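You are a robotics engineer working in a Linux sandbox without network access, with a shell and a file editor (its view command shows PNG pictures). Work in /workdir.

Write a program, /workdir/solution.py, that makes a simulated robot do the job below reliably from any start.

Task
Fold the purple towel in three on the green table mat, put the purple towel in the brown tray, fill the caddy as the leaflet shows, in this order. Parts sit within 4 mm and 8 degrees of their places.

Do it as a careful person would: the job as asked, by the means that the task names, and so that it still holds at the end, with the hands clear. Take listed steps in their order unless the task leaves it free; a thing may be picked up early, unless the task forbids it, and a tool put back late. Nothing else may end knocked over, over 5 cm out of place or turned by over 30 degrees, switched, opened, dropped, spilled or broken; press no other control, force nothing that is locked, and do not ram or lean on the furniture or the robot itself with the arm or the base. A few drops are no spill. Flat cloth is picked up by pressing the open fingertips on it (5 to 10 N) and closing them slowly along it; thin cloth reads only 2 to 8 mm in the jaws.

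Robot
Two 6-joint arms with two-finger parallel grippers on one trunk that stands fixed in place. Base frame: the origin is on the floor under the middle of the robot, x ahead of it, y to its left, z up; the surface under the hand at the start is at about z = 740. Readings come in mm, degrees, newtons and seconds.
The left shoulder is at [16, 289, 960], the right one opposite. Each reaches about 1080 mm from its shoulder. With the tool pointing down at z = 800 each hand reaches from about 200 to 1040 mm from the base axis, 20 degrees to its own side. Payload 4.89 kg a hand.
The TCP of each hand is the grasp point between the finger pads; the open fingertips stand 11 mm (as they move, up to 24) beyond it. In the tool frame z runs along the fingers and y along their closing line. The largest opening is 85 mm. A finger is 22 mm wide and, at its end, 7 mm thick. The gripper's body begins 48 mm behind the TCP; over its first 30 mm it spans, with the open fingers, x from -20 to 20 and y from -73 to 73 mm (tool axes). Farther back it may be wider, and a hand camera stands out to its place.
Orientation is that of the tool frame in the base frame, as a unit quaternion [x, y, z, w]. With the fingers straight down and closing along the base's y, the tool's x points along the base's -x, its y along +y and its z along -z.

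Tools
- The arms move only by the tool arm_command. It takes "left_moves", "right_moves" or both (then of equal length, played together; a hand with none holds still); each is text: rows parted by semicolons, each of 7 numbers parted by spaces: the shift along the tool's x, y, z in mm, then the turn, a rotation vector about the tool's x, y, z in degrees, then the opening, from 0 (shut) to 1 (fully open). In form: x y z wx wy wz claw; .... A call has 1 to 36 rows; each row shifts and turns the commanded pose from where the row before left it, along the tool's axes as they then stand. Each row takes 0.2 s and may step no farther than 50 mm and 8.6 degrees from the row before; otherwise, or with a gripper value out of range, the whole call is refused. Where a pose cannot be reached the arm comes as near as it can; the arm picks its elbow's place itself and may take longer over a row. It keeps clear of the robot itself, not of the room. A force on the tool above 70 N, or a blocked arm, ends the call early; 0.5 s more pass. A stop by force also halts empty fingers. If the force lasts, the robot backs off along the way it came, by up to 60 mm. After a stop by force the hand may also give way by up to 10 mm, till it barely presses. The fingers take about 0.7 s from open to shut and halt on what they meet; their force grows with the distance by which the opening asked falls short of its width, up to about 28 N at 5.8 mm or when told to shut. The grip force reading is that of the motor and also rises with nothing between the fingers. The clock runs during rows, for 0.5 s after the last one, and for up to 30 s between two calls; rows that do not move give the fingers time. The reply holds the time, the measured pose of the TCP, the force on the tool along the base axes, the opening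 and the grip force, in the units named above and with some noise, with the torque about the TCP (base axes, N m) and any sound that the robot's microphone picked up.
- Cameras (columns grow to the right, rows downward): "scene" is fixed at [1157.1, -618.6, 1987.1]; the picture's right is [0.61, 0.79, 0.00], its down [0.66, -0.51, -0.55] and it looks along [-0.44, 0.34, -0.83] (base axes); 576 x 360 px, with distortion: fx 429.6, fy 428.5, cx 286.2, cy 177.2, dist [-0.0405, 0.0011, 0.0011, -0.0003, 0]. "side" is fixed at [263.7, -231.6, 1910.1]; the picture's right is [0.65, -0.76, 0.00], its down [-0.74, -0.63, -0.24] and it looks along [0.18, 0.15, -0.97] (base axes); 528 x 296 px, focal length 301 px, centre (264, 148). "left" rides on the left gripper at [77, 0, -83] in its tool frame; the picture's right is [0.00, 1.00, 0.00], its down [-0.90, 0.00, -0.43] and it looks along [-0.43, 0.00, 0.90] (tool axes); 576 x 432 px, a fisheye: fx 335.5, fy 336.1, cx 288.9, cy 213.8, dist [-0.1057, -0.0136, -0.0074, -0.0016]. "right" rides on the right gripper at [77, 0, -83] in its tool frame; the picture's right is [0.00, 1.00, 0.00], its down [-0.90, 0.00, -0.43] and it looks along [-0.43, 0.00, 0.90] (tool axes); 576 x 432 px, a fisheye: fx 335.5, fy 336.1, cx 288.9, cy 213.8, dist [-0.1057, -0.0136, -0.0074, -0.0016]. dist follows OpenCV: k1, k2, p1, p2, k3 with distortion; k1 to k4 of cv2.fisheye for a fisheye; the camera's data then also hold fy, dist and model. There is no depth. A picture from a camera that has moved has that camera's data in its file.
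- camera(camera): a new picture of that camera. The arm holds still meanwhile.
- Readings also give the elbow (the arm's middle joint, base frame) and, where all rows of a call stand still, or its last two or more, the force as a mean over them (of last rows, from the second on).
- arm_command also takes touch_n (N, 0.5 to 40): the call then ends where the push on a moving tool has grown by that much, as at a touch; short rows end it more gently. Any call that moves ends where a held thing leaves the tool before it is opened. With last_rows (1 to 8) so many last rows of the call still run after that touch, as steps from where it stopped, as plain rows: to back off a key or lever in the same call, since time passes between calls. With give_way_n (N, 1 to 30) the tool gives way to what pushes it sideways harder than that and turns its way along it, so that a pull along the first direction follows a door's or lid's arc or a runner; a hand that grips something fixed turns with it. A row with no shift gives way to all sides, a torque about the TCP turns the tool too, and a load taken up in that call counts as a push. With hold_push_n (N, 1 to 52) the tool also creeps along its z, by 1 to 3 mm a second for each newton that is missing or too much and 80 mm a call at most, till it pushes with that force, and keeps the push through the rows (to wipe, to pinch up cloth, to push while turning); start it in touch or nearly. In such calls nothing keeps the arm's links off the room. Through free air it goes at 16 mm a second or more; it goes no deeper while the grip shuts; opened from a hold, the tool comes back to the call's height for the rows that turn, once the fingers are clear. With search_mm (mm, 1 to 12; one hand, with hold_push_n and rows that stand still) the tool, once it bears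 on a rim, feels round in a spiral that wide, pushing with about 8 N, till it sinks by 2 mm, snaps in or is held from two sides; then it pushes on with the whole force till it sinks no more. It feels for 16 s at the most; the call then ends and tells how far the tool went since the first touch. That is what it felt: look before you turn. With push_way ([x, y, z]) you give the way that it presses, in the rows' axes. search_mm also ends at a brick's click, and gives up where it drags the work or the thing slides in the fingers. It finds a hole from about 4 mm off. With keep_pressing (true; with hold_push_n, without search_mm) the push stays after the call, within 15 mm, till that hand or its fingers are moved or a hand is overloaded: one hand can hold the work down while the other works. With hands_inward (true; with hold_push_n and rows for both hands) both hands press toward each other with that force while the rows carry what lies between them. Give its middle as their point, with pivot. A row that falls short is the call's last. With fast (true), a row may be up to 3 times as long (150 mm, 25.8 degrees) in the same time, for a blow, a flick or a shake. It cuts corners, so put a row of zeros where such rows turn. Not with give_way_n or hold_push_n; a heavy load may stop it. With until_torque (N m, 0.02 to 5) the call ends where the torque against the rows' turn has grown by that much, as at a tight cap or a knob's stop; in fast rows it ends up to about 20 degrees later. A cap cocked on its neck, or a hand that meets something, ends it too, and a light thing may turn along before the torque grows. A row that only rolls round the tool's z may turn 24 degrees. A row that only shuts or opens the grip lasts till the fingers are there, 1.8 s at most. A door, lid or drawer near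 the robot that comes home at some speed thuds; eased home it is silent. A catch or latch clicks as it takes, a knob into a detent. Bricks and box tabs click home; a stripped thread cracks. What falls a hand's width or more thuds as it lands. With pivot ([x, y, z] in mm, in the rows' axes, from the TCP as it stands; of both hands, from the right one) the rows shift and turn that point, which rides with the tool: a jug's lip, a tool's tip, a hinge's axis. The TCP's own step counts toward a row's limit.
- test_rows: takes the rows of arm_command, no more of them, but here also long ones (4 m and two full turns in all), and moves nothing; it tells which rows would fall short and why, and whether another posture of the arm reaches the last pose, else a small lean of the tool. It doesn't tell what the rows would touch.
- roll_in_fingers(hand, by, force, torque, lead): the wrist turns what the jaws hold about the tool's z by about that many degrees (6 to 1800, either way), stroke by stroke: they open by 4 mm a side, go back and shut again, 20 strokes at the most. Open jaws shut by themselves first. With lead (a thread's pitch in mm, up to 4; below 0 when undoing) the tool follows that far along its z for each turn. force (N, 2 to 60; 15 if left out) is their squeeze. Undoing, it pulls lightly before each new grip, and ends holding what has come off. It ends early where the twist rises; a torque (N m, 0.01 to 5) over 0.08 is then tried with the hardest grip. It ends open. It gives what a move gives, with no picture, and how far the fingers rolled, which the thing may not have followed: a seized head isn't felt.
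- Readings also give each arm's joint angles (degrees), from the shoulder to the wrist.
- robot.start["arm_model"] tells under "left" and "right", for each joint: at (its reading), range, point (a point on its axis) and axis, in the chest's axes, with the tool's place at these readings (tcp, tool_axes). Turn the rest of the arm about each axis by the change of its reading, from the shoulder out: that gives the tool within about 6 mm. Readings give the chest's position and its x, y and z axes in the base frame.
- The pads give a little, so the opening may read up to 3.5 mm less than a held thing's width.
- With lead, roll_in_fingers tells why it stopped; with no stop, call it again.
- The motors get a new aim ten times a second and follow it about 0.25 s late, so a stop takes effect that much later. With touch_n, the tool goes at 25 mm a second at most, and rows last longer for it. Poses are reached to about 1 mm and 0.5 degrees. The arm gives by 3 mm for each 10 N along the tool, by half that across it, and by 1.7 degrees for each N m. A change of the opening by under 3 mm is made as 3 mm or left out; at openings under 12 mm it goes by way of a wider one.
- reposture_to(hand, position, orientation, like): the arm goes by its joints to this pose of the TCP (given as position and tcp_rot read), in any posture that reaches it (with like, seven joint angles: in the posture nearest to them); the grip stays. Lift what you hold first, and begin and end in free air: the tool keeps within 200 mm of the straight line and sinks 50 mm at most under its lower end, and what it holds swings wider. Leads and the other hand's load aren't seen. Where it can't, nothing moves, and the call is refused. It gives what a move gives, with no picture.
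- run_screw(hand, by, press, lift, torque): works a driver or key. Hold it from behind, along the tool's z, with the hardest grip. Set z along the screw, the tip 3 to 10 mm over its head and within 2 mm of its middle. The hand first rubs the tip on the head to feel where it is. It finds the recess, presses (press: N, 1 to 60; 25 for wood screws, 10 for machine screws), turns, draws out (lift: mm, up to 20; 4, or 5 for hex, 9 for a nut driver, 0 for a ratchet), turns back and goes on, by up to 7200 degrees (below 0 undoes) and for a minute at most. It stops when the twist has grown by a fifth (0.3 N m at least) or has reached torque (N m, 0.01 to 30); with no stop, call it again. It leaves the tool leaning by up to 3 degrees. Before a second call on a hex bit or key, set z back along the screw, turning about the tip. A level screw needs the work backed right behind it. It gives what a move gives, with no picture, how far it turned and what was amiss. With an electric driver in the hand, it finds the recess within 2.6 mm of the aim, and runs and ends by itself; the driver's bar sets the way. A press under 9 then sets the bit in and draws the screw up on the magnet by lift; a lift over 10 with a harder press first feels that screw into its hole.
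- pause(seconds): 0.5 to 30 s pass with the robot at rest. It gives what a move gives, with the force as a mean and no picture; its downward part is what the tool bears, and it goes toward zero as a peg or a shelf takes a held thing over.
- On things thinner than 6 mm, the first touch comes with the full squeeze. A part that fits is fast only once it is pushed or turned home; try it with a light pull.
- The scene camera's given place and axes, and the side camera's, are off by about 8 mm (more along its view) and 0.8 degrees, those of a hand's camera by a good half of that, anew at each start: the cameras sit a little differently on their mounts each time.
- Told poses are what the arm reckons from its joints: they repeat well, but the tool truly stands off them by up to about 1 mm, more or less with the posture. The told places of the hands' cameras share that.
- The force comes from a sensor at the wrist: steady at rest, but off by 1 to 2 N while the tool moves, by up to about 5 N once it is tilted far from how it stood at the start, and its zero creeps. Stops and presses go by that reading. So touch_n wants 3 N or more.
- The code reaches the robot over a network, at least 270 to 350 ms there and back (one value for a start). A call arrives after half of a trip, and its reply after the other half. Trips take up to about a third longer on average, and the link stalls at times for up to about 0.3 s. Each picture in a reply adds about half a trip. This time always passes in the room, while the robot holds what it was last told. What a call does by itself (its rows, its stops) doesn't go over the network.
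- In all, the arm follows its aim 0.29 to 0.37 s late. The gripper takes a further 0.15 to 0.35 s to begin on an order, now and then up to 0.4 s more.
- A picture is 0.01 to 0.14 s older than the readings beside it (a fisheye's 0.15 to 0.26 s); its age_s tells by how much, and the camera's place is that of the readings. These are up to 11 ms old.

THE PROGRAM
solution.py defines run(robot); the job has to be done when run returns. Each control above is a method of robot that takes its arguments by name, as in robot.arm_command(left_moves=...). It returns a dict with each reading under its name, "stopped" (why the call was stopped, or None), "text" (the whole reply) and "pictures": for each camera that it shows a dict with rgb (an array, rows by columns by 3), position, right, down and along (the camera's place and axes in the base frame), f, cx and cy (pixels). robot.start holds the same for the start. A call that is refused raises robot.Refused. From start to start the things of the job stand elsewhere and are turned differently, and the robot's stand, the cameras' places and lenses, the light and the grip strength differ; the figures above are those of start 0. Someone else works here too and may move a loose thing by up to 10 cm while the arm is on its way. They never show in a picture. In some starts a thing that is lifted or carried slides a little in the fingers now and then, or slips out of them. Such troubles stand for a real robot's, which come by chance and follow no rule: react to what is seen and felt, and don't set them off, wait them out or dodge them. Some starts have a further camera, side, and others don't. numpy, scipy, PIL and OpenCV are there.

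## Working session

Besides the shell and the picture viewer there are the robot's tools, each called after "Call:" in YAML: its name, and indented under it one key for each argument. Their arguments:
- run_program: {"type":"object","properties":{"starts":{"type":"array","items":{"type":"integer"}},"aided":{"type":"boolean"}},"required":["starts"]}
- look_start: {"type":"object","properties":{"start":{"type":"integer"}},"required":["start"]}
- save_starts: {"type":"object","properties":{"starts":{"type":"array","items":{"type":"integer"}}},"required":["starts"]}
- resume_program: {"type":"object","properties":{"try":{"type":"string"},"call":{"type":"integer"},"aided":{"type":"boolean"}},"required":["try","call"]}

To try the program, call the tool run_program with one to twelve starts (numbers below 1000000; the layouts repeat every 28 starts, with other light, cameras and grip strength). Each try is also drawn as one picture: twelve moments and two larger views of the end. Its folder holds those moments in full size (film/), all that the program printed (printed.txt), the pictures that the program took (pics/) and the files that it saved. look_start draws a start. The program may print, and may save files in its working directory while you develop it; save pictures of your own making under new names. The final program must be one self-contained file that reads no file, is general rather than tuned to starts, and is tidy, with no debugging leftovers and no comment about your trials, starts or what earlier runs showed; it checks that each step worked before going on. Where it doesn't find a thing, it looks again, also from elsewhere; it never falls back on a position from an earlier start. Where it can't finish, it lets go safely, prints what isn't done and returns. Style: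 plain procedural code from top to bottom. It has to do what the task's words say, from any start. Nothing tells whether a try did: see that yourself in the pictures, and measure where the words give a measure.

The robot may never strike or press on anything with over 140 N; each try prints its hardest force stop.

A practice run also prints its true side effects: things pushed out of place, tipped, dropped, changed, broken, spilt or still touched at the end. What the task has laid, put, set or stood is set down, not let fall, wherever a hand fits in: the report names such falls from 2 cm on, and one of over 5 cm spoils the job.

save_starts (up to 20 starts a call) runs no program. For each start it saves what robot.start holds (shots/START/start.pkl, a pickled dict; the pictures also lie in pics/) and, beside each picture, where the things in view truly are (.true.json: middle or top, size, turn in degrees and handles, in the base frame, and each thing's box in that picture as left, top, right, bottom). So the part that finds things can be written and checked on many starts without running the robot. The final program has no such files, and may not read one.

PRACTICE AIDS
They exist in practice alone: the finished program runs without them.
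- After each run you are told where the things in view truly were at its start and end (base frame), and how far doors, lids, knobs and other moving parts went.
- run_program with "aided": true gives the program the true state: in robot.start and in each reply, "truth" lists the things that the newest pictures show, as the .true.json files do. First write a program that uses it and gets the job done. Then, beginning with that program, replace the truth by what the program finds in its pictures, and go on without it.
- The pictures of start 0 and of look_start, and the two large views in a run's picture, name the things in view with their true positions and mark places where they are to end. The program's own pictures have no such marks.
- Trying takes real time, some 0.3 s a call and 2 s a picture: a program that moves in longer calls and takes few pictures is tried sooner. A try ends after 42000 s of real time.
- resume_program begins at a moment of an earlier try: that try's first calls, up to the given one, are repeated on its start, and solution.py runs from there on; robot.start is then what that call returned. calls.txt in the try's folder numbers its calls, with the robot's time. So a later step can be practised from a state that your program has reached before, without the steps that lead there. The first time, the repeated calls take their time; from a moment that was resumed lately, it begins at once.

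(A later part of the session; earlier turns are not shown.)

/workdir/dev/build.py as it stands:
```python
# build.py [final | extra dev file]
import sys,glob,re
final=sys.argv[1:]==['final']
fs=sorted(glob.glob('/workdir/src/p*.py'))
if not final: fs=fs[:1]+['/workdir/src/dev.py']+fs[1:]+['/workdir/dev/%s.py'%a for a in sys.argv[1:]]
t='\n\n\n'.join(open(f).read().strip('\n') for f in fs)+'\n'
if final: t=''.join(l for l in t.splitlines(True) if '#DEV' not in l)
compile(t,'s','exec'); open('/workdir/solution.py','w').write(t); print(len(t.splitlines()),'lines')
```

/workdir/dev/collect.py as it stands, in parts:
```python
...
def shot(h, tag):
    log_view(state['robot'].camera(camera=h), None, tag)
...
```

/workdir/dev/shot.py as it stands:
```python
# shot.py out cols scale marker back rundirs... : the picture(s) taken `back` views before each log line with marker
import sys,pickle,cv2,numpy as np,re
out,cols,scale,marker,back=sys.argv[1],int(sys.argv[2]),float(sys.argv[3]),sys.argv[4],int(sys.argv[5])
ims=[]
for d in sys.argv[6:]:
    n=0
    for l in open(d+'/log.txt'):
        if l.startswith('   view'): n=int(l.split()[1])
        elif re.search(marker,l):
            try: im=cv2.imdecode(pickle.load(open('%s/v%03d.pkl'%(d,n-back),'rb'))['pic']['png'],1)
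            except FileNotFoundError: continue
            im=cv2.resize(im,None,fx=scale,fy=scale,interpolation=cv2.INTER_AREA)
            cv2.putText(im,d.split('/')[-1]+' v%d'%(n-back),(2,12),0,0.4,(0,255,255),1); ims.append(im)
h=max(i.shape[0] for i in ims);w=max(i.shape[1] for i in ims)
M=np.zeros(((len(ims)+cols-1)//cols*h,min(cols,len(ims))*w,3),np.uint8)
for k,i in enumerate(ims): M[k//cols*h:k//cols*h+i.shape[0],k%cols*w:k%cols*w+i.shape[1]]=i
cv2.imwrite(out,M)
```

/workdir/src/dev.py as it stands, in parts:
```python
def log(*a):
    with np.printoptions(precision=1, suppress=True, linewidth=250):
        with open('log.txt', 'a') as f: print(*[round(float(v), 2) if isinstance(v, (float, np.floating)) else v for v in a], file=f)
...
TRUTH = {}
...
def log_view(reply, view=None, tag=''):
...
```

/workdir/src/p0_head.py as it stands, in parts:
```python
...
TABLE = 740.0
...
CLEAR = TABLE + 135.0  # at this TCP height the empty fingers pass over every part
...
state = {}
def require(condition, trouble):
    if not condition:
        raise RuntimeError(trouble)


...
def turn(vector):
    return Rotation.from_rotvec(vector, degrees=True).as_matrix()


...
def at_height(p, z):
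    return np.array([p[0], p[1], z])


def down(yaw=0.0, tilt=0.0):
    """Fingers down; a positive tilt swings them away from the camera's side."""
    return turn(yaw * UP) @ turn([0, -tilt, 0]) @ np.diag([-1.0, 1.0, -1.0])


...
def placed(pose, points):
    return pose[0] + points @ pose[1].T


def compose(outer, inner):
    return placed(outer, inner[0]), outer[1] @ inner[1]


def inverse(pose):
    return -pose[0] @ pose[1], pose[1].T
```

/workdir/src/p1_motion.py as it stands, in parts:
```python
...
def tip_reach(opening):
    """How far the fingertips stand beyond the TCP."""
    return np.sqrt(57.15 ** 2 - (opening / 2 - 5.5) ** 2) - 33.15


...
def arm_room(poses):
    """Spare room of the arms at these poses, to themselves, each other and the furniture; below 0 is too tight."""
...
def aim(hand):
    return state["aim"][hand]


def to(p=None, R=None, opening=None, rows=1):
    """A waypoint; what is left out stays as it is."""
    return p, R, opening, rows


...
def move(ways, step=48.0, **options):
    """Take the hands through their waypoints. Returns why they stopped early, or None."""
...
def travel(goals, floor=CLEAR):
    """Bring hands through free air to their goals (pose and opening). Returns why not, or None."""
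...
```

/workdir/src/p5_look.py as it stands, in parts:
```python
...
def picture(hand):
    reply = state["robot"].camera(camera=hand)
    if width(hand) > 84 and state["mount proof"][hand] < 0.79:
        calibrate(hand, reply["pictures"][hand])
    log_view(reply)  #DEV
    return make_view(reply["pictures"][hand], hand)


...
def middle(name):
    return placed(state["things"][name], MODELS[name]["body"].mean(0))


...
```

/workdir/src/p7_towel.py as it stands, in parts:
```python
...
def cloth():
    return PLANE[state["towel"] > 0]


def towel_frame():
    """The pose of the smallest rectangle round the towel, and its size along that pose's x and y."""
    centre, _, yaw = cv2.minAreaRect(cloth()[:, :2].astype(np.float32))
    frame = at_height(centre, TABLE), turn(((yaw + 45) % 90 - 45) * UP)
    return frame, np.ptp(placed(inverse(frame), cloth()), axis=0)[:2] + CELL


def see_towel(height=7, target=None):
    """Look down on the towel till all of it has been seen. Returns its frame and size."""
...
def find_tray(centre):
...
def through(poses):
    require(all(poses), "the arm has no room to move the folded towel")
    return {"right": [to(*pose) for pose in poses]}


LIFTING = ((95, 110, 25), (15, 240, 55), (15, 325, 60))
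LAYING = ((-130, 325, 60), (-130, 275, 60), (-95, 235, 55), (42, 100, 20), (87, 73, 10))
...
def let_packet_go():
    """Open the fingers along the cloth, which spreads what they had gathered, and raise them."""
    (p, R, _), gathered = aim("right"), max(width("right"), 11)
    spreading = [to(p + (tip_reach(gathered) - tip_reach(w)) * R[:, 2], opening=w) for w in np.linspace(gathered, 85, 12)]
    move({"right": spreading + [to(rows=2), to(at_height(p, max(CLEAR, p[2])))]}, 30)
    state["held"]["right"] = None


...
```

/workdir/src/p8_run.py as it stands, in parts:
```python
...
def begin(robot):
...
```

Call:
resume_program:
  try: "039_start16"
  call: 162
  aided: true

```text
start 16: the program ran to its end; ended at 500 s after 40 calls; force stops 0; side effects: none; picture: runs/041_start16/film.png
truly, at the start (base frame, mm): purple towel middle [555.0, -109.0, 743.0], its own corners [[399.0, -333.0, 744.0], [697.0, -336.0, 743.0], [705.0, 106.0, 745.0], [407.0, 109.0, 742.0]], 100% lying open; green table mat top [555.0, -110.0, 740.0], turned -90.0 degrees; tray top [540.0, -508.0, 745.0], turned -94.0 degrees; white soap caddy middle [647.0, 152.0, 759.0], turned -85.0 degrees; slatted drainer middle [405.0, 286.0, 756.0], turned 102.0 degrees; pink soap middle [422.0, 180.0, 757.0], turned 0.0 degrees; small orange bottle middle [540.0, 152.0, 784.0], turned -107.0 degrees; small green bottle middle [413.0, 98.0, 781.0], turned 20.0 degrees; small blue bottle middle [604.0, 263.0, 784.0], turned -64.0 degrees; green linen box middle [634.0, 424.0, 775.0], turned -87.0 degrees; caddy board middle [540.0, 235.0, 744.0], turned -90.0 degrees; brown tray middle [540.0, -508.0, 754.0], turned -94.0 degrees; leaflet middle [912.0, 57.0,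 873.0], turned -90.0 degrees
truly, at the end (base frame, mm): purple towel middle [531.0, -498.0, 758.0], its own corners [[385.0, -458.0, 748.0], [666.0, -455.0, 779.0], [665.0, -563.0, 754.0], [388.0, -522.0, 752.0]], 31% lying open; green table mat top [555.0, -110.0, 740.0], turned -90.0 degrees; tray top [540.0, -508.0, 745.0], turned -94.0 degrees; white soap caddy middle [647.0, 152.0, 759.0], turned -85.0 degrees; slatted drainer middle [405.0, 286.0, 756.0], turned 102.0 degrees; pink soap middle [422.0, 180.0, 757.0], turned 0.0 degrees; small orange bottle middle [540.0, 152.0, 784.0], turned -107.0 degrees; small green bottle middle [514.0, 222.0, 784.0], turned 19.0 degrees; small blue bottle middle [604.0, 263.0, 784.0], turned -64.0 degrees; green linen box middle [634.0, 424.0, 775.0], turned -87.0 degrees; caddy board middle [540.0, 235.0, 744.0], turned -90.0 degrees; brown tray middle [540.0, -508.0, 754.0], turned -94.0 degrees; banded pack of pillowcases middle [478.0, -886.0, 967.0], turned 179.0 degrees; banded pack of pillowcases middle [478.0, -886.0, 932.0], turned -178.0 degrees
```

```bash
cd /workdir; d=$(ls -d runs/041*); grep -E "SHAPE|hold_push|touch_n" $d/log.txt | sed -E 's/ e \[[^]]*\]//g; s/  +/ /g' | cut -c1-120; python3 dev/shot.py /tmp/a.png 5 0.53 'SHAPE|PIC' 0 $d
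```

```text
SHAPE [ 86 140 267 286] 796.0 0.28
 t=442.6 r [ 420. -503.2 789.1] F [-0.7 0.9 4.4] w 13.9 {'touch_n': 5} stopped in row 8 (right hand): the force on the t
 t=445.8 r [ 420.1 -503.2 788.6] F [-0.4 1. 5.1] w 13.9 {'hold_push_n': 6} 
SHAPE [100 140 266 293] 787.0 0.3
 t=464.3 r [ 420.4 -496.9 789. ] F [-0.7 0.7 4. ] w 13.5 {'touch_n': 5} stopped in row 8 (right hand): the force on the 
 t=467.4 r [ 420.5 -497. 788.6] F [-0.6 1. 4.4] w 13.5 {'hold_push_n': 6} 
SHAPE [ 87 140 272 304] 785.0 0.3
 t=485.8 r [ 469.9 -503.9 788. ] F [-0.7 0.2 3.3] w 14.5 {'touch_n': 5} stopped in row 8 (right hand): the force on the 
 t=488.9 r [ 469.7 -504. 786.9] F [-0.4 -0.2 5.3] w 14.5 {'hold_push_n': 6} 
SHAPE [ 94 140 268 302] 784.0 0.31
```

View /tmp/a.png

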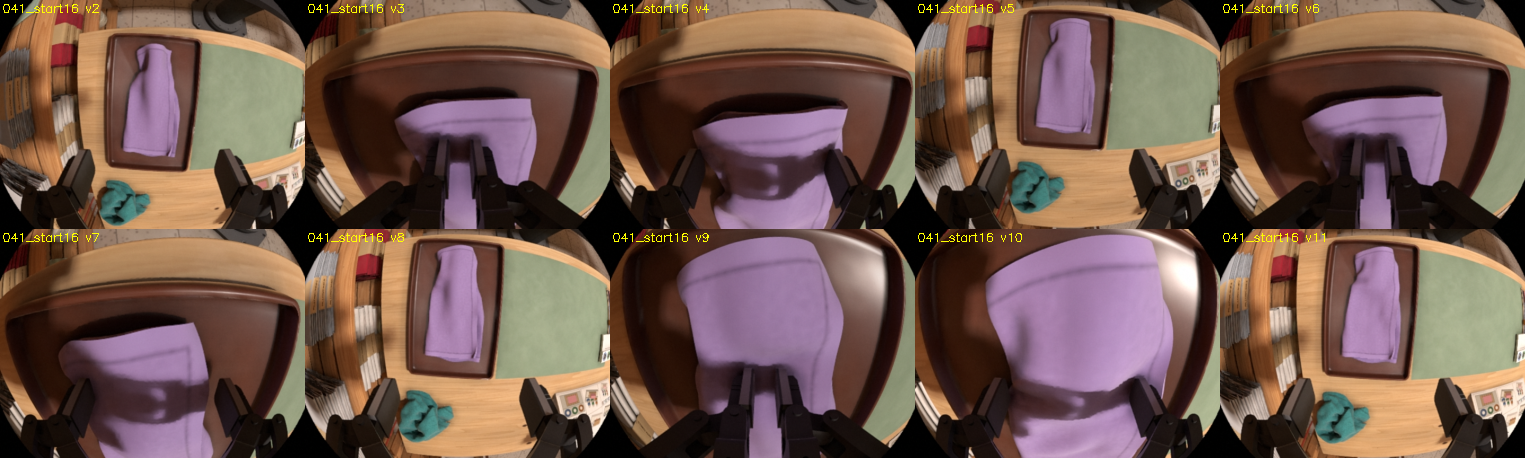

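```bash
cd /workdir && ls runs | cut -d_ -f1 | uniq -c | awk '{printf "%s:%s ",$2,$1}'; echo; wc -l dev/e[0-9].py dev/x[0-9].py | head -20; for f in e4 e5 e6 e7; do echo "== $f"; sed -n '/def run/,$p' dev/$f.py | head -32 | cut -c1-170; done
```

```text
003:1 004:1 005:2 006:1 007:1 008:1 009:1 010:1 011:1 012:1 013:1 014:1 015:1 016:1 017:1 018:2 019:12 020:2 021:4 022:8 023:1 024:10 025:4 026:1 027:1 028:1 029:1 030:1 031:1 032:1 033:1 034:6 035:12 036:8 037:1 038:12 039:12 040:1 041:1 
   20 dev/e1.py
   24 dev/e2.py
   28 dev/e3.py
   36 dev/e4.py
   21 dev/e5.py
   12 dev/e6.py
   19 dev/e7.py
   13 dev/x1.py
   49 dev/x2.py
   12 dev/x3.py
   20 dev/x4.py
   25 dev/x5.py
   15 dev/x6.py
    9 dev/x7.py
   23 dev/x8.py
  326 total
== e4
def run(robot):
    begin(robot)
    S['T']={t['name']:t for t in robot.start['truth']}
    t=tw(); c=np.array(t['centre']); C=t['own_corners']
    a,b=C[3],C[2]
    P={'left':np.array([a[0]+22,a[1]-20,0]),'right':np.array([b[0]-22,b[1]-20,0])}
    pinch2(P,34)
    go(**{h:[(P[h]+(0,-25,830),),(P[h]+(0,-15,968),),(P[h]+(0,-115,950),)] for h in P},step=20)
    cam('left');cam('right');C=tw()['own_corners']
    yr=(C[0][1]+C[1][1])/2
    ye=yr+162+20
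    W={h:[((P[h][0],yr+302,885),rx(12)@down()),((P[h][0],ye+50,845),rx(22)@down()),((P[h][0],ye+12,805),rx(30)@down()),((P[h][0],ye,775),rx(30)@down())] for h in P}
    go(**W,step=20); release(W,-1)
    t=look(c); C=t['own_corners']
    fold(C[0],C[1],1,max(k[1] for k in t['corners'])-5)
    look(c)
== e5
def run(robot):
    begin2(robot)
    p=np.array([280,-60,0.]); op=1
    go(left=[((450,200,1000),down(-90,35),1)],right=[(p+900*Z,down(0,0),op)])
    go(right=[(p+800*Z,),(p+768*Z,None,None,4)])
    go(right=[(None,None,op,4),(None,None,0,14),(None,None,0,2)],hold_push_n=8)
    cam('right')
    go(right=[((300,-60,850),down(0,-25)),((380,-60,980),down(0,-55)),((450,-100,1090),down(0,-60)),((450,-370,1090),down(-90,-60)),(None,None,None,8)],step=30)
    go(right=[((450,-370,1025),),((450,-325,985),),((450,-150,835),down(-90,-20)),((450,-105,808),down(-90,-10))],step=20)
    go(left=[((450,100,870),down(-90,35))])
    cam('right');cam('left');tw()
    go(right=[((450,-60,780),down(-90,0))],step=7)
    cam('right');tw()
    go(right=[(None,None,0,3)],hold_push_n=7)
    q=pose('right')[0]; a=pose('right')[1][:,2]
    go(right=[(q-a*(tip(w)-tip(15)),None,w/85) for w in np.linspace(15,85,12)]+[(None,None,1,2)])
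    cam('right');tw()
    go(right=[(q+130*Z,)])
    cam('left');tw()
== e6
def run(robot):
    begin2(robot)
    P={'left':np.array([280,-16,0.]),'right':np.array([526,-6,0.])}; op=50/85
    go(**{h:[(P[h]+900*Z,down(0),op),(P[h]+800*Z,),(P[h]+777*Z,None,None,2)] for h in P})
    go(**{h:[(None,None,op,4),(None,None,0,10),(None,None,0,2)] for h in P},hold_push_n=8)
    cam('scene');tw()
    go(**{h:[(P[h]+(0,-20,840),),(P[h]+(0,-90,930),),(P[h]+(0,-160,930),),(P[h]+(0,-160,868),),(P[h]+(0,-220,835),rx(20)@down()),(P[h]+(0,-262,790),rx(35)@down()),(P[h]+(
    cam('scene');tw()
    go(**{h:[(None,None,0.45,3),(P[h]+(0,-293,790),None,None,3),(P[h]+(0,-293,900),down())] for h in P},step=30)
    go(left=[((400,200,1000),down(0),1)],right=[((435,-200,1000),down(0,-20),1)])
    cam('right');tw()
== e7
def run(robot):
    begin(robot); rng=np.random.default_rng(0); out=[]
    def lean(m):
        a=rng.uniform(0,6.28); return Rot.from_rotvec(np.array([np.cos(a),np.sin(a),0])*rng.uniform(0,m),degrees=True).as_matrix()
    def test(P):
        r=robot.test_rows(**{h+'_moves':rows_of(h,p) for h,p in P.items()}); out.append((P,r['text']))
    go(left=[((450,330,900),down(),1)],right=[((450,-330,900),down(),1)]); go(left=[(None,)])
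    for i in range(120):
        h=['left','right'][i%2]; s=1 if h=='left' else -1
        test({h:line(h,(rng.uniform(130,280),s*rng.uniform(130,620),rng.uniform(760,1050) if i%3==0 else rng.uniform(760,880)),lean(50 if i%4<2 else 5)@down(rng.uniform(-
    go(left=[((330,-150,850),down(),1)],right=[((590,-150,850),down(),1)]); go(left=[(None,)])
    for i in range(80):
        x=rng.uniform(270,480); y=rng.uniform(-520,-380); z=rng.uniform(765,900); L=rx(rng.uniform(-10,40))
        test({'left':line('left',(x,y,z),L@lean(15)@down()),'right':line('right',(x+rng.uniform(220,260),y,z),L@lean(15)@down())})
    pickle.dump(out,open('probe.pkl','wb'))
```

```bash
cd /workdir && for s in 16 21 18; do t=$(awk '/^SQUARE/{l=last} /t=/{last=$1} END{print l}' runs/039_start$s/log.txt | cut -c3-); grep " $t s" runs/039_start$s/calls.txt; done; cat > dev/x9.py <<'E'
ROLL, OPEN, INSET = 90, 70.0, 50
def shape(tag=''):
    t = TRUTH['purple towel']; h = np.array(t['corners']); log('SHAPE', tag, np.sort(np.linalg.norm(h - np.roll(h, 1, 0), axis=1)).astype(int), t['top_z'], t['lies_open'])
def along(frame, end, steps):
    changes = sorted(itertools.product(range(-60, 31, 3), range(0, 31, 3)), key=lambda c: abs(c[0]) + 2 * c[1])
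    poses = []
    for x, z, tilt in steps:
        options = (compose(frame, (np.array([end * x, 0, z]), turn([-lean, 0, 0]) @ down(0, end * (tilt + change)) @ turn([0, 0, ROLL])))
                   for change, lean in changes)
        poses.append(next((pose for pose in options if arm_room({"right": pose}) > 3), None))
    return poses
def pinch_packet(end, force):
    frame = towel_frame()[0]; shape('before')
    x, y, _ = placed(inverse(frame), cloth()).T
    hold = np.percentile(end * x, 98) - INSET
    frame = placed(frame, np.array([end * (hold - 117), np.median(y[abs(end * x - hold) < 10]), 0])), frame[1]
    above, near, touching = along(frame, end, [(117, z, 0) for z in (CLEAR - TABLE, 75, 13 + tip_reach(OPEN))])
    require(above and not travel({"right": (*above, OPEN)}), "the hand does not get to the folded towel")
    move(through([near]), 20)
    move(through([touching]), 5, touch_n=5)
    move({"right": [to(rows=4), to(opening=0, rows=14), to(rows=2)]}, hold_push_n=force)
    picture('right'); log('PIC')
    state["held"]["right"] = "towel"
    return frame
def carry_once():
    tray = find_tray(middle("tray"))
    end = 1 if np.hypot(*(tray[0] - state["base"]["right"])[:2]) > 535 else -1
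    see_towel(15)
    frame = pinch_packet(end, 8)
    d = INSET - 30
    laying = along(tray, end, [(x - d * (x > 0), z - d * (x < 0), t) for x, z, t in LAYING])
    move(through(along(frame, end, LIFTING) + laying[:1] * 8), 30)
    picture('right'); log('PIC'); log_view(state['robot'].camera(camera='scene')); log('PIC')
    move(through(laying), 20)
    move(through(along(tray, end, [(117 - d, 45, 0)])), 7)
    move({"right": [to(rows=3)]}, hold_push_n=7)
    picture('right'); log('PIC')
    let_packet_go()
    see_towel(20, at_height(aim("right")[0] - 100 * end * tray[1][:, 0], TABLE)); shape('after')
def run(robot):
    begin(robot)
    c = at_height(aim('right')[0], TABLE)
    see_towel(15, c); state["table end"] = c[1] - 700
    find_tray(c - (0, 450, 0))
    carry_once()
E
python3 dev/build.py x9; cat > dev/l9.sh <<'E'
d=$(ls -d /workdir/runs/* | tail -1); grep -E "SHAPE|hold_push|left the" $d/log.txt | sed -E 's/ e \[[^]]*\]//g; s/  +/ /g' | cut -c1-100; python3 /workdir/dev/shot.py /tmp/a.png 6 0.45 'SHAPE|PIC' 0 $d
E
```

```text
142 376.8 s arm_command
123 324.0 s arm_command
96 246.9 s arm_command
1615 lines
```

Call:
resume_program:
  try: "039_start21"
  call: 123
  aided: true

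```text
start 21: the program ran to its end; ended at 384 s after 25 calls; force stops 0; side effects: none; picture: runs/042_start21/film.png
truly, at the start (base frame, mm): purple towel middle [555.0, -159.0, 743.0], its own corners [[399.0, -383.0, 744.0], [697.0, -386.0, 743.0], [705.0, 56.0, 745.0], [407.0, 59.0, 743.0]], 100% lying open; green table mat top [555.0, -160.0, 740.0], turned -90.0 degrees; tray top [568.0, -557.0, 745.0], turned -76.0 degrees; white soap caddy middle [695.0, 164.0, 759.0], turned 159.0 degrees; slatted drainer middle [422.0, 225.0, 756.0], turned -90.0 degrees; pink soap middle [570.0, 28.0, 755.0], turned -143.0 degrees; small orange bottle middle [430.0, 27.0, 781.0], turned -56.0 degrees; small green bottle middle [466.0, 148.0, 784.0], turned 159.0 degrees; small blue bottle middle [493.0, 213.0, 784.0], turned 127.0 degrees; brown tray middle [568.0, -557.0, 754.0], turned -76.0 degrees; caddy board middle [540.0, 185.0, 744.0], turned -90.0 degrees; green linen box middle [710.0, 370.0, 775.0], turned -90.0 degrees
truly, at the end (base frame, mm): purple towel middle [544.0, -572.0, 764.0], its own corners [[435.0, -516.0, 748.0], [647.0, -500.0, 755.0], [668.0, -556.0, 752.0], [432.0, -586.0, 756.0]], 25% lying open; green table mat top [555.0, -160.0, 740.0], turned -90.0 degrees; tray top [568.0, -557.0, 745.0], turned -76.0 degrees; white soap caddy middle [695.0, 164.0, 759.0], turned 159.0 degrees; slatted drainer middle [422.0, 225.0, 756.0], turned -90.0 degrees; pink soap middle [578.0, 237.0, 757.0], turned -150.0 degrees; small orange bottle middle [539.0, 121.0, 784.0], turned -55.0 degrees; small green bottle middle [466.0, 148.0, 784.0], turned 159.0 degrees; small blue bottle middle [493.0, 213.0, 784.0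], turned 127.0 degrees; green linen box middle [710.0, 370.0, 775.0], turned -90.0 degrees; brown tray middle [568.0, -557.0, 754.0], turned -76.0 degrees; caddy board middle [540.0, 185.0, 744.0], turned -90.0 degrees; banded pack of pillowcases middle [478.0, -936.0, 967.0], turned 179.0 degrees; banded pack of pillowcases middle [478.0, -936.0, 932.0], turned -178.0 degrees; teal t-shirt middle [890.0, -663.0, 770.0], its own corners (two of the hem, then the upper outer ends) [[836.0, -679.0, 741.0], [848.0, -617.0, 741.0], [872.0, -567.0, 741.0], [935.0, -681.0, 741.0]], the middle of its top edge [878.0, -612.0, 773.0], 21% lying open
```

```bash
cd /workdir; bash dev/l9.sh
```

```text
SHAPE before [138 139 293 294] 767.0 0.34
 t=351.9 r [ 463. -150.7 778.5] F [0.5 0.5 8.3] w 19.2 {'hold_push_n': 8} 
 t=371.3 r [ 468.5 -585.1 789.5] F [1.7 0.8 7.6] w 16.3 {'hold_push_n': 7} 
SHAPE after [108 119 212 256] 796.0 0.25
```

View /tmp/a.png

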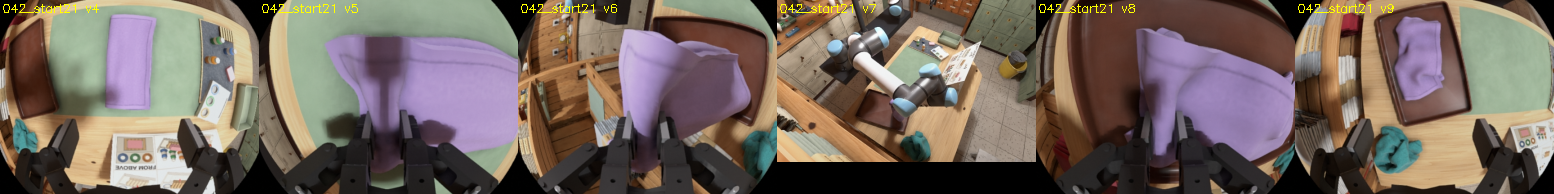

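```bash
cd /workdir && wc -l src/*.py && cat src/p0_head.py src/p1_motion.py src/p2_camera.py
```

```text
   48 src/dev.py
   86 src/p0_head.py
  233 src/p1_motion.py
   86 src/p2_camera.py
   71 src/p3_fit.py
  158 src/p4_models.py
   85 src/p5_look.py
  379 src/p6_parts.py
  374 src/p7_towel.py
   32 src/p8_run.py
 1552 total
"""Fold the towel in three, lay it in the tray, then fill the soap caddy.

Lengths are in mm and angles in degrees. A pose is a pair (position, rotation matrix) in the base frame.
"""
import itertools

import cv2
import numpy as np
from scipy.optimize import least_squares
from scipy.spatial import ConvexHull, cKDTree
from scipy.spatial.transform import Rotation

HANDS = ("left", "right")
UP = np.array([0.0, 0.0, 1.0])
TABLE = 740.0
TABLE_END = 600.0  # to the right of the mat's middle; a shelf stands beyond it
CLEAR = TABLE + 135.0  # at this TCP height the empty fingers pass over every part

PARTS = ("drainer", "soap", "green", "blue", "orange")
TITLES = {colour: colour + " bottle" for colour in PARTS[2:]}

state = {}


def require(condition, trouble):
    if not condition:
        raise RuntimeError(trouble)


# ---------------------------------------------------------------- geometry

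def unit(v):
    return v / np.linalg.norm(v, axis=-1, keepdims=True).clip(1e-9)


def turn(vector):
    return Rotation.from_rotvec(vector, degrees=True).as_matrix()


def turn_vector(R):
    return Rotation.from_matrix(R).as_rotvec(degrees=True)


def heading(v):
    return np.degrees(np.arctan2(v[1], v[0]))


def angle_between(a, b):
    return np.degrees(np.arccos(np.clip(a @ b, -1, 1)))


def swing(a, b):
    """The shortest turn that takes direction a to direction b, as a rotation vector."""
    return unit(np.cross(a, b)) * angle_between(a, b)


def at_height(p, z):
    return np.array([p[0], p[1], z])


def down(yaw=0.0, tilt=0.0):
    """Fingers down; a positive tilt swings them away from the camera's side."""
    return turn(yaw * UP) @ turn([0, -tilt, 0]) @ np.diag([-1.0, 1.0, -1.0])


def grid(xs, ys, zs):
    return np.array(list(itertools.product(xs, ys, zs)), float)


def circle(radius, z=0.0, count=36):
    a = np.arange(count) * 2 * np.pi / count
    return np.c_[radius * np.cos(a), radius * np.sin(a), np.full(count, z)]


def placed(pose, points):
    return pose[0] + points @ pose[1].T


def compose(outer, inner):
    return placed(outer, inner[0]), outer[1] @ inner[1]


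def inverse(pose):
    return -pose[0] @ pose[1], pose[1].T


# ---------------------------------------------------------------- the arms' shape and reach

UPPER_ARM, FOREARM, WRIST_ASIDE, WRIST, TOOL = 425.0, 392.0, 134.0, 100.0, 242.0
LINK_RADII = np.array([60, 60, 50, 55, 40, 40, 40, 40, 22, 20, 14.0])


def other(hand):
    return HANDS[hand == "left"]


def tip_reach(opening):
    """How far the fingertips stand beyond the TCP."""
    return np.sqrt(57.15 ** 2 - (opening / 2 - 5.5) ** 2) - 33.15


def gripper_boxes(opening):
    """Boxes (low corner, high corner) round the fingers, knuckles, body and camera, in the tool frame."""
    tip, w = tip_reach(opening), opening / 2
    finger = [((-11, w, tip - 16), (11, w + 8, tip)), ((-11, w, tip - 42), (11, w + 14, tip - 16)),
              ((-19, w, tip - 80), (19, w + 31, tip - 42))]
    mirrored = [((a[0], -b[1], a[2]), (b[0], -a[1], b[2])) for a, b in finger]
    body = [((-20, -45, -80), (20, 45, -48)), ((-20, -70, -115), (20, 70, -66)),
            ((-40, -42, -200), (40, 42, -78)), ((40, -20, -125), (100, 20, -76))]
    return np.array(finger + mirrored + body)


def arm_links(hand, p, R):
    """End points of the arm's links at a tool pose, from the base out; None where it is out of reach."""
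    base, side = state["base"][hand], 1 if hand == "right" else -1
    x, y, z = R.T
    joint = p - TOOL * z
    away = np.hypot(*(joint - base)[:2])
    if away < 190:
        return None
    bearing = np.radians(heading(joint - base)) - side * np.arcsin(WRIST_ASIDE / away)
    out = np.array([np.cos(bearing), np.sin(bearing), 0])
    aside = side * np.array([-out[1], out[0], 0])
    axis = side * unit(np.cross(z, aside))
    wrist = joint - WRIST * axis - WRIST_ASIDE * aside
    span = np.linalg.norm(wrist - base)
    if not 125 < span < UPPER_ARM + FOREARM - 10 or abs(z @ aside) > 0.93 or angle_between(axis, -x) > 166:
        return None
    rise = np.arctan2((wrist - base)[2], (wrist - base) @ out)
    rise += np.arccos((UPPER_ARM ** 2 + span ** 2 - FOREARM ** 2) / (2 * UPPER_ARM * span))
    elbow = base + UPPER_ARM * (out * np.cos(rise) + UP * np.sin(rise))
    return np.array([(base - 200 * UP, base + 20 * UP), (base + 38 * aside, base + 145 * aside),
                     (base + 138 * aside, elbow + 138 * aside), (elbow + 27 * aside, elbow + 147 * aside),
                     (elbow + 7 * aside, wrist + 7 * aside), (wrist - 13 * aside, wrist + 127 * aside),
                     (joint - 110 * axis, joint + 10 * axis), (joint - 20 * z, p - 110 * z),
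                     (p - 63 * z - 50 * y, p - 63 * z + 50 * y), (p - 110 * z + 40 * x, p - 88 * z + 80 * x),
                     (p - 45 * y, p + 45 * y)])


def link_gaps(first, second):
    """The gap between every link of one arm and every link of another."""
    along = np.linspace(0, 1, 15)[:, None, None]
    offset = (first[:, 0] + along * (first[:, 1] - first[:, 0]))[:, :, None] - second[:, 0]
    way = second[:, 1] - second[:, 0]
    share = ((offset * way).sum(-1) / (way * way).sum(-1)).clip(0, 1)
    return np.linalg.norm(offset - share[..., None] * way, axis=-1).min(0) - LINK_RADII[:, None] - LINK_RADII


def arm_room(poses):
    """Spare room of the arms at these poses, to themselves, each other and the furniture; below 0 is too tight."""
    arms = [arm_links(hand, *pose[:2]) for hand, pose in poses.items()]
    if any(links is None for links in arms):
        return -1000.0
    room = [link_gaps(*arms).min() - 28] if len(arms) == 2 else []
    for links in arms:
        gaps = link_gaps(links, links)
        room += [gaps[5:, :2].min() - 38, gaps[6:, 2].min() - 38, gaps[8:, 4].min() - 30,
                 links[5:7, :, 2].min() - TABLE - 135, links[6:, :, 0].min() - 175,
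                 (links[2:, :, 1].min(1) - LINK_RADII[2:]).min() - state["table end"]]
    return min(room)


def within_reach(hand, p, R):
    """The pose with the tool's top leant toward the arm's base, as far as it takes to get there."""
    axis = unit(np.cross(UP, state["base"][hand] - p))
    leant = ((p, turn(angle * axis) @ R) for angle in range(0, 45, 3))
    return next((pose for pose in leant if arm_links(hand, *pose) is not None), (p, R))


# ---------------------------------------------------------------- moving

def measured(hand):
    reply = state["reply"]
    return np.array(reply[hand + "_position"], float), Rotation.from_quat(reply[hand + "_tcp_rot"]).as_matrix()


def width(hand):
    return state["reply"][hand + "_width"]


def aim(hand):
    return state["aim"][hand]


def to(p=None, R=None, opening=None, rows=1):
    """A waypoint; what is left out stays as it is."""
    return p, R, opening, rows


def settle(hands=HANDS):
    """Let the arms come to rest and take up the commanded poses from the readings."""
    state["reply"] = state["robot"].pause(seconds=0.5)
    for hand in hands:
        p, R = measured(hand)
        push = -R[:, 2] @ np.array(state["reply"][hand + "_wrist_force"])
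        state["aim"][hand] = (p + 0.3 * push * R[:, 2] * (push > 2), R, aim(hand)[2])


def interpolate(ways, step):
    """Cut the hands' waypoints into rows that are played together."""
    paths = {hand: [aim(hand)] for hand in ways}
    for leg in zip(*ways.values()):
        count, changes = 1, {}
        for hand, (p, R, opening, rows) in zip(ways, leg):
            p0, R0, opening0 = paths[hand][-1]
            changes[hand] = (np.zeros(3) if p is None else p - p0,
                             np.zeros(3) if R is None else turn_vector(R0.T @ R),
                             0 if opening is None else opening - opening0)
            sizes = np.linalg.norm(changes[hand][0]) / step, np.linalg.norm(changes[hand][1]) / 8.4
            count = max(count, rows, int(np.ceil(max(sizes))))
        for hand, (shift, twist, spread) in changes.items():
            p0, R0, opening0 = paths[hand][-1]
            paths[hand] += [(p0 + s * shift, R0 @ turn(s * twist), opening0 + s * spread)
                            for s in np.arange(1, count + 1) / count]
    return paths


def row_text(path):
    rows = [(*R0.T @ (p - p0), *turn_vector(R0.T @ R), np.clip(opening / 85, 0, 1))
            for (p0, R0, _), (p, R, opening) in zip(path, path[1:])]
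    return ";".join(" ".join(f"{value:.4f}" for value in row) for row in rows)


def move(ways, step=48.0, **options):
    """Take the hands through their waypoints. Returns why they stopped early, or None."""
    paths = interpolate(ways, step)
    for first in range(0, len(next(iter(paths.values()))) - 1, 36):
        pieces = {hand: path[first:first + 37] for hand, path in paths.items()}
        reply = state["robot"].arm_command(**{h + "_moves": row_text(piece) for h, piece in pieces.items()}, **options)
        state["reply"] = reply
        state["aim"].update({hand: piece[-1] for hand, piece in pieces.items()})
        why = "the arm was blocked or fell short" if "out of reach" in reply["text"] else reply["stopped"]
        log_move(pieces, options, why)  #DEV
        astray = any(np.linalg.norm(measured(hand)[0] - aim(hand)[0]) > 7 for hand in ways)
        if why or astray or "hold_push_n" in options:
            settle(ways)
        if why:
            return why
    return None


def route(hand, goal, floor, bulge):
    """Poses from the hand's place to a goal: up, round the arm's base the way the wrist allows, and down."""
    base, ends = state["base"][hand], []
    for p, R in (aim(hand)[:2], goal[:2]):
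        lean, bearing = swing(-UP, R[:, 2]), heading(p - base)
        wrist = heading(p - TOOL * R[:, 2] - base) + (15 if hand == "left" else -15)
        yaw = (heading(turn(-lean) @ -R[:, 0]) - wrist + 180) % 360 - 180 + wrist
        ends.append(np.r_[np.hypot(*(p - base)[:2]), bearing, max(p[2], floor), yaw, lean])
    poses = []
    for s in np.linspace(0, 1, 25):
        away, bearing, z, yaw, *lean = ends[0] + s * (ends[1] - ends[0])
        hump = np.sin(np.pi * s)
        p = base + turn(bearing * UP)[:, 0] * (away + bulge * hump)
        poses.append((at_height(p, z), turn(np.array(lean) * (1 - hump * min(1, abs(bulge) / 120))) @ down(yaw)))
    return poses


def thin_out(routes):
    """As few waypoints along the routes as keep each step within one row."""
    count = 1
    for poses in routes.values():
        pairs = list(zip(poses, poses[1:]))
        far = max(np.linalg.norm(b[0] - a[0]) for a, b in pairs) / 47
        wide = max(np.linalg.norm(turn_vector(a[1].T @ b[1])) for a, b in pairs) / 8.2
        count = max(count, int(np.ceil(max(far, wide) * len(pairs))))
    ways = {hand: [] for hand in routes}
    for hand, poses in routes.items():
        for place in np.arange(count + 1) / count * (len(poses) - 1):
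            i = min(int(place), len(poses) - 2)
            (p0, R0), (p1, R1), s = poses[i], poses[i + 1], place - i
            ways[hand].append((p0 + s * (p1 - p0), R0 @ turn(s * turn_vector(R0.T @ R1))))
    return ways


def plan_travel(goals, floor):
    """The most direct routes on which the arms have room all the way, or None."""
    choices = [[route(hand, goal, floor, bulge) for bulge in (0, 50, -50, 110, -110, -180)]
               for hand, goal in goals.items()]
    for routes in itertools.product(*choices):
        steps = [{**state["aim"], **dict(zip(goals, poses))} for poses in zip(*routes)]
        first, last = min(0, arm_room(steps[0])), max(-15, min(0, arm_room(steps[-1])))
        if all(arm_room(poses) >= min(last, first * (i < 12)) - 3 for i, poses in enumerate(steps)):
            return dict(zip(goals, routes))
    return None


def travel(goals, floor=CLEAR):
    """Bring hands through free air to their goals (pose and opening). Returns why not, or None."""
    planned = plan_travel(goals, floor)
    if planned is None:
        log("NO WAY", {h: (g[0], g[1][:, 2], aim(h)[0]) for h, g in goals.items()})  #DEV
        return "no clear way"
    rises = any(aim(hand)[0][2] < floor - 1 for hand in goals)
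    ways = {hand: [to(*poses[0])] * rises + [to(p, R, goals[hand][2]) for p, R in poses[1:]]
            + [to(*goals[hand][:3])] for hand, poses in thin_out(planned).items()}
    return move(ways)


def rest_pose(hand):
    """A pose beside the work, out of the other arm's way."""
    base = state["base"][hand]
    return np.array([base[0] + 380, max(base[1] * 1.1, state["table end"] + 205), TABLE + 260]), down(), 85.0


def rest_both():
    """Bring both hands to their rest poses, together or in turn. True if they got there."""
    goals = {hand: rest_pose(hand) for hand in HANDS}
    if travel(goals):
        for hand in HANDS + HANDS[:1]:
            travel({hand: goals[hand]})
    return all(np.linalg.norm(aim(hand)[0] - goals[hand][0]) < 20 for hand in HANDS)


def make_way(hand):
    """Send the other hand aside, so that this one has the table to itself."""
    goal = rest_pose(other(hand))
    if np.linalg.norm(aim(other(hand))[0] - goal[0]) > 20 and travel({other(hand): goal}):
        require(rest_both(), "the arms are in each other's way")
# ---------------------------------------------------------------- cameras

def camera_pose(view):
    """The camera's told pose, corrected for its mount by a shift and by a turn about the fingertips."""
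    mount, fingertips = state["mount"].get(view["hand"], np.zeros(6)), np.array([0, 29.0, 118.0])
    told = np.c_[view["right"], view["down"], view["along"]]
    axes = told @ turn(mount[3:])
    return view["position"] + told @ (mount[:3] + fingertips) - axes @ fingertips, axes


def project(view, points):
    position, axes = camera_pose(view)
    x, y, z = np.moveaxis((points - position) @ axes, -1, 0)
    aside, k = np.hypot(x, y).clip(1e-9), view.get("dist", np.zeros(5))
    if view.get("model") == "fisheye":
        a = np.arctan2(aside, z)
        size = a * np.polyval([*k[3::-1], 1], a.clip(0, 1.2) ** 2)
    else:
        a = aside / z.clip(1e-3)
        size = a * np.polyval([k[4], k[1], k[0], 1], a.clip(0, 1.2) ** 2)
    focal = np.array([view["f"], view.get("fy", view["f"])])
    return np.stack([x, y], -1) * (size / aside)[..., None] * focal + (view["cx"], view["cy"])


def read(image, pixels):
    """The image's values between its pixels; not a number outside it."""
    flat = pixels.reshape(-1, 2).astype(np.float32).clip(-9, 9999)
    padded = np.resize(flat, (-(-len(flat) // 500), 500, 2))
    values = cv2.remap(image, padded, None, cv2.INTER_LINEAR, borderValue=(np.nan,) * 4)
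    return values.reshape(-1, *image.shape[2:])[:len(flat)].reshape(pixels.shape[:-1] + image.shape[2:])


def sample(view, layer, points):
    return read(view[layer], project(view, points))


def silhouette(view, points):
    mask = np.zeros(view["rgb"].shape[:2], np.uint8)
    pixels = project(view, points).clip(-2000, 2000).round().astype(np.int32)
    return cv2.fillConvexPoly(mask, cv2.convexHull(pixels), 1) > 0


def ramp(values, none, full):
    return ((values - none) / (full - none)).clip(0, 1)


def with_glare(colour, glare):
    """A colour's layer, spread over the burnt-out patches that are edged with that colour."""
    joined = cv2.morphologyEx(np.maximum(colour, glare), cv2.MORPH_CLOSE, np.ones((3, 3)))
    labels = cv2.connectedComponents((joined > 0.2).astype(np.uint8))[1]
    share = np.bincount(labels.ravel(), colour.ravel()) / np.bincount(labels.ravel()).clip(1)
    edged = np.maximum(ramp(share[labels], 0.015, 0.03), ramp(cv2.blur(colour, (21, 21)), 0.02, 0.08))
    return np.maximum(colour, joined * edged).astype(np.float32)


def colour_layers(rgb):
    """How well each pixel fits each colour. Light and shade change red - blue, but hardly red + blue."""
    logs = np.log(cv2.GaussianBlur(rgb, (0, 0), 0.7) + 8)
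    red, blue, level = logs[..., 0] - logs[..., 1], logs[..., 2] - logs[..., 1], logs.max(2)
    magenta, lit = red + blue, ramp(level, 3.3, 3.8)
    pink = (ramp(magenta, 0.08, 0.18) * ramp(blue, 0.12, 0.08) * ramp(red - blue, 0.0, 0.06)
            * ramp(blue + 0.35 * red, -0.03, 0.04) * ramp(level, 3.7, 4.1))
    glare = ramp(logs.min(2), 5.33, 5.43) * ramp(blue, -0.04, -0.02) * ramp(red - blue, -0.04, -0.02)
    return {"purple": ramp(magenta, 0.13, 0.23) * ramp(blue, 0.06, 0.11) * ramp(red, -0.02, 0.06) * lit,
            "pink": with_glare(pink, glare),
            "brown": ramp(magenta, 0.08, 0.18) * ramp(blue, 0.06, 0.0),
            "blue": ramp(blue - red, 0.15, 0.4) * ramp(red, 0.0, -0.1) * ramp(magenta, -0.3, -0.15) * lit,
            "green": ramp(magenta, -0.3, -0.6) * ramp(red, -0.05, -0.18) * lit,
            "orange": ramp(blue + 0.6 * red, -0.22, -0.42) * ramp(red, 0.08, 0.2) * lit,
            "mat": ramp(magenta, -0.1, -0.18) * ramp(magenta, -0.55, -0.4) * ramp(red, 0.06, 0.0) * ramp(level, 5.57, 5.54),
            "level": level, "bluish": blue - red, "greenish": -magenta, "yellowish": -blue}


def make_view(picture, hand=None, blank=True):
    """A picture with its colour layers, blanked where the lens or the gripper hides the scene."""
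    view = dict(picture, hand=hand, rgb=picture["rgb"].astype(np.float32))
    rows, columns = np.indices(view["rgb"].shape[:2])
    hidden = np.zeros(rows.shape, bool)
    if hand and blank:
        for box in [*gripper_boxes(width(hand))[:6], np.array([(-20, -22, -70), (20, 22, -48)])]:
            hidden |= silhouette(view, placed(measured(hand), grid(*(box + [[-1], [1]]).T)))
        hidden |= np.hypot(columns - view["cx"], rows - view["cy"]) > 0.88 * view["f"]
    layers = colour_layers(view["rgb"])
    for layer in (view["rgb"], *layers.values()):
        layer[hidden] = np.nan
    return {**view, **layers}
```

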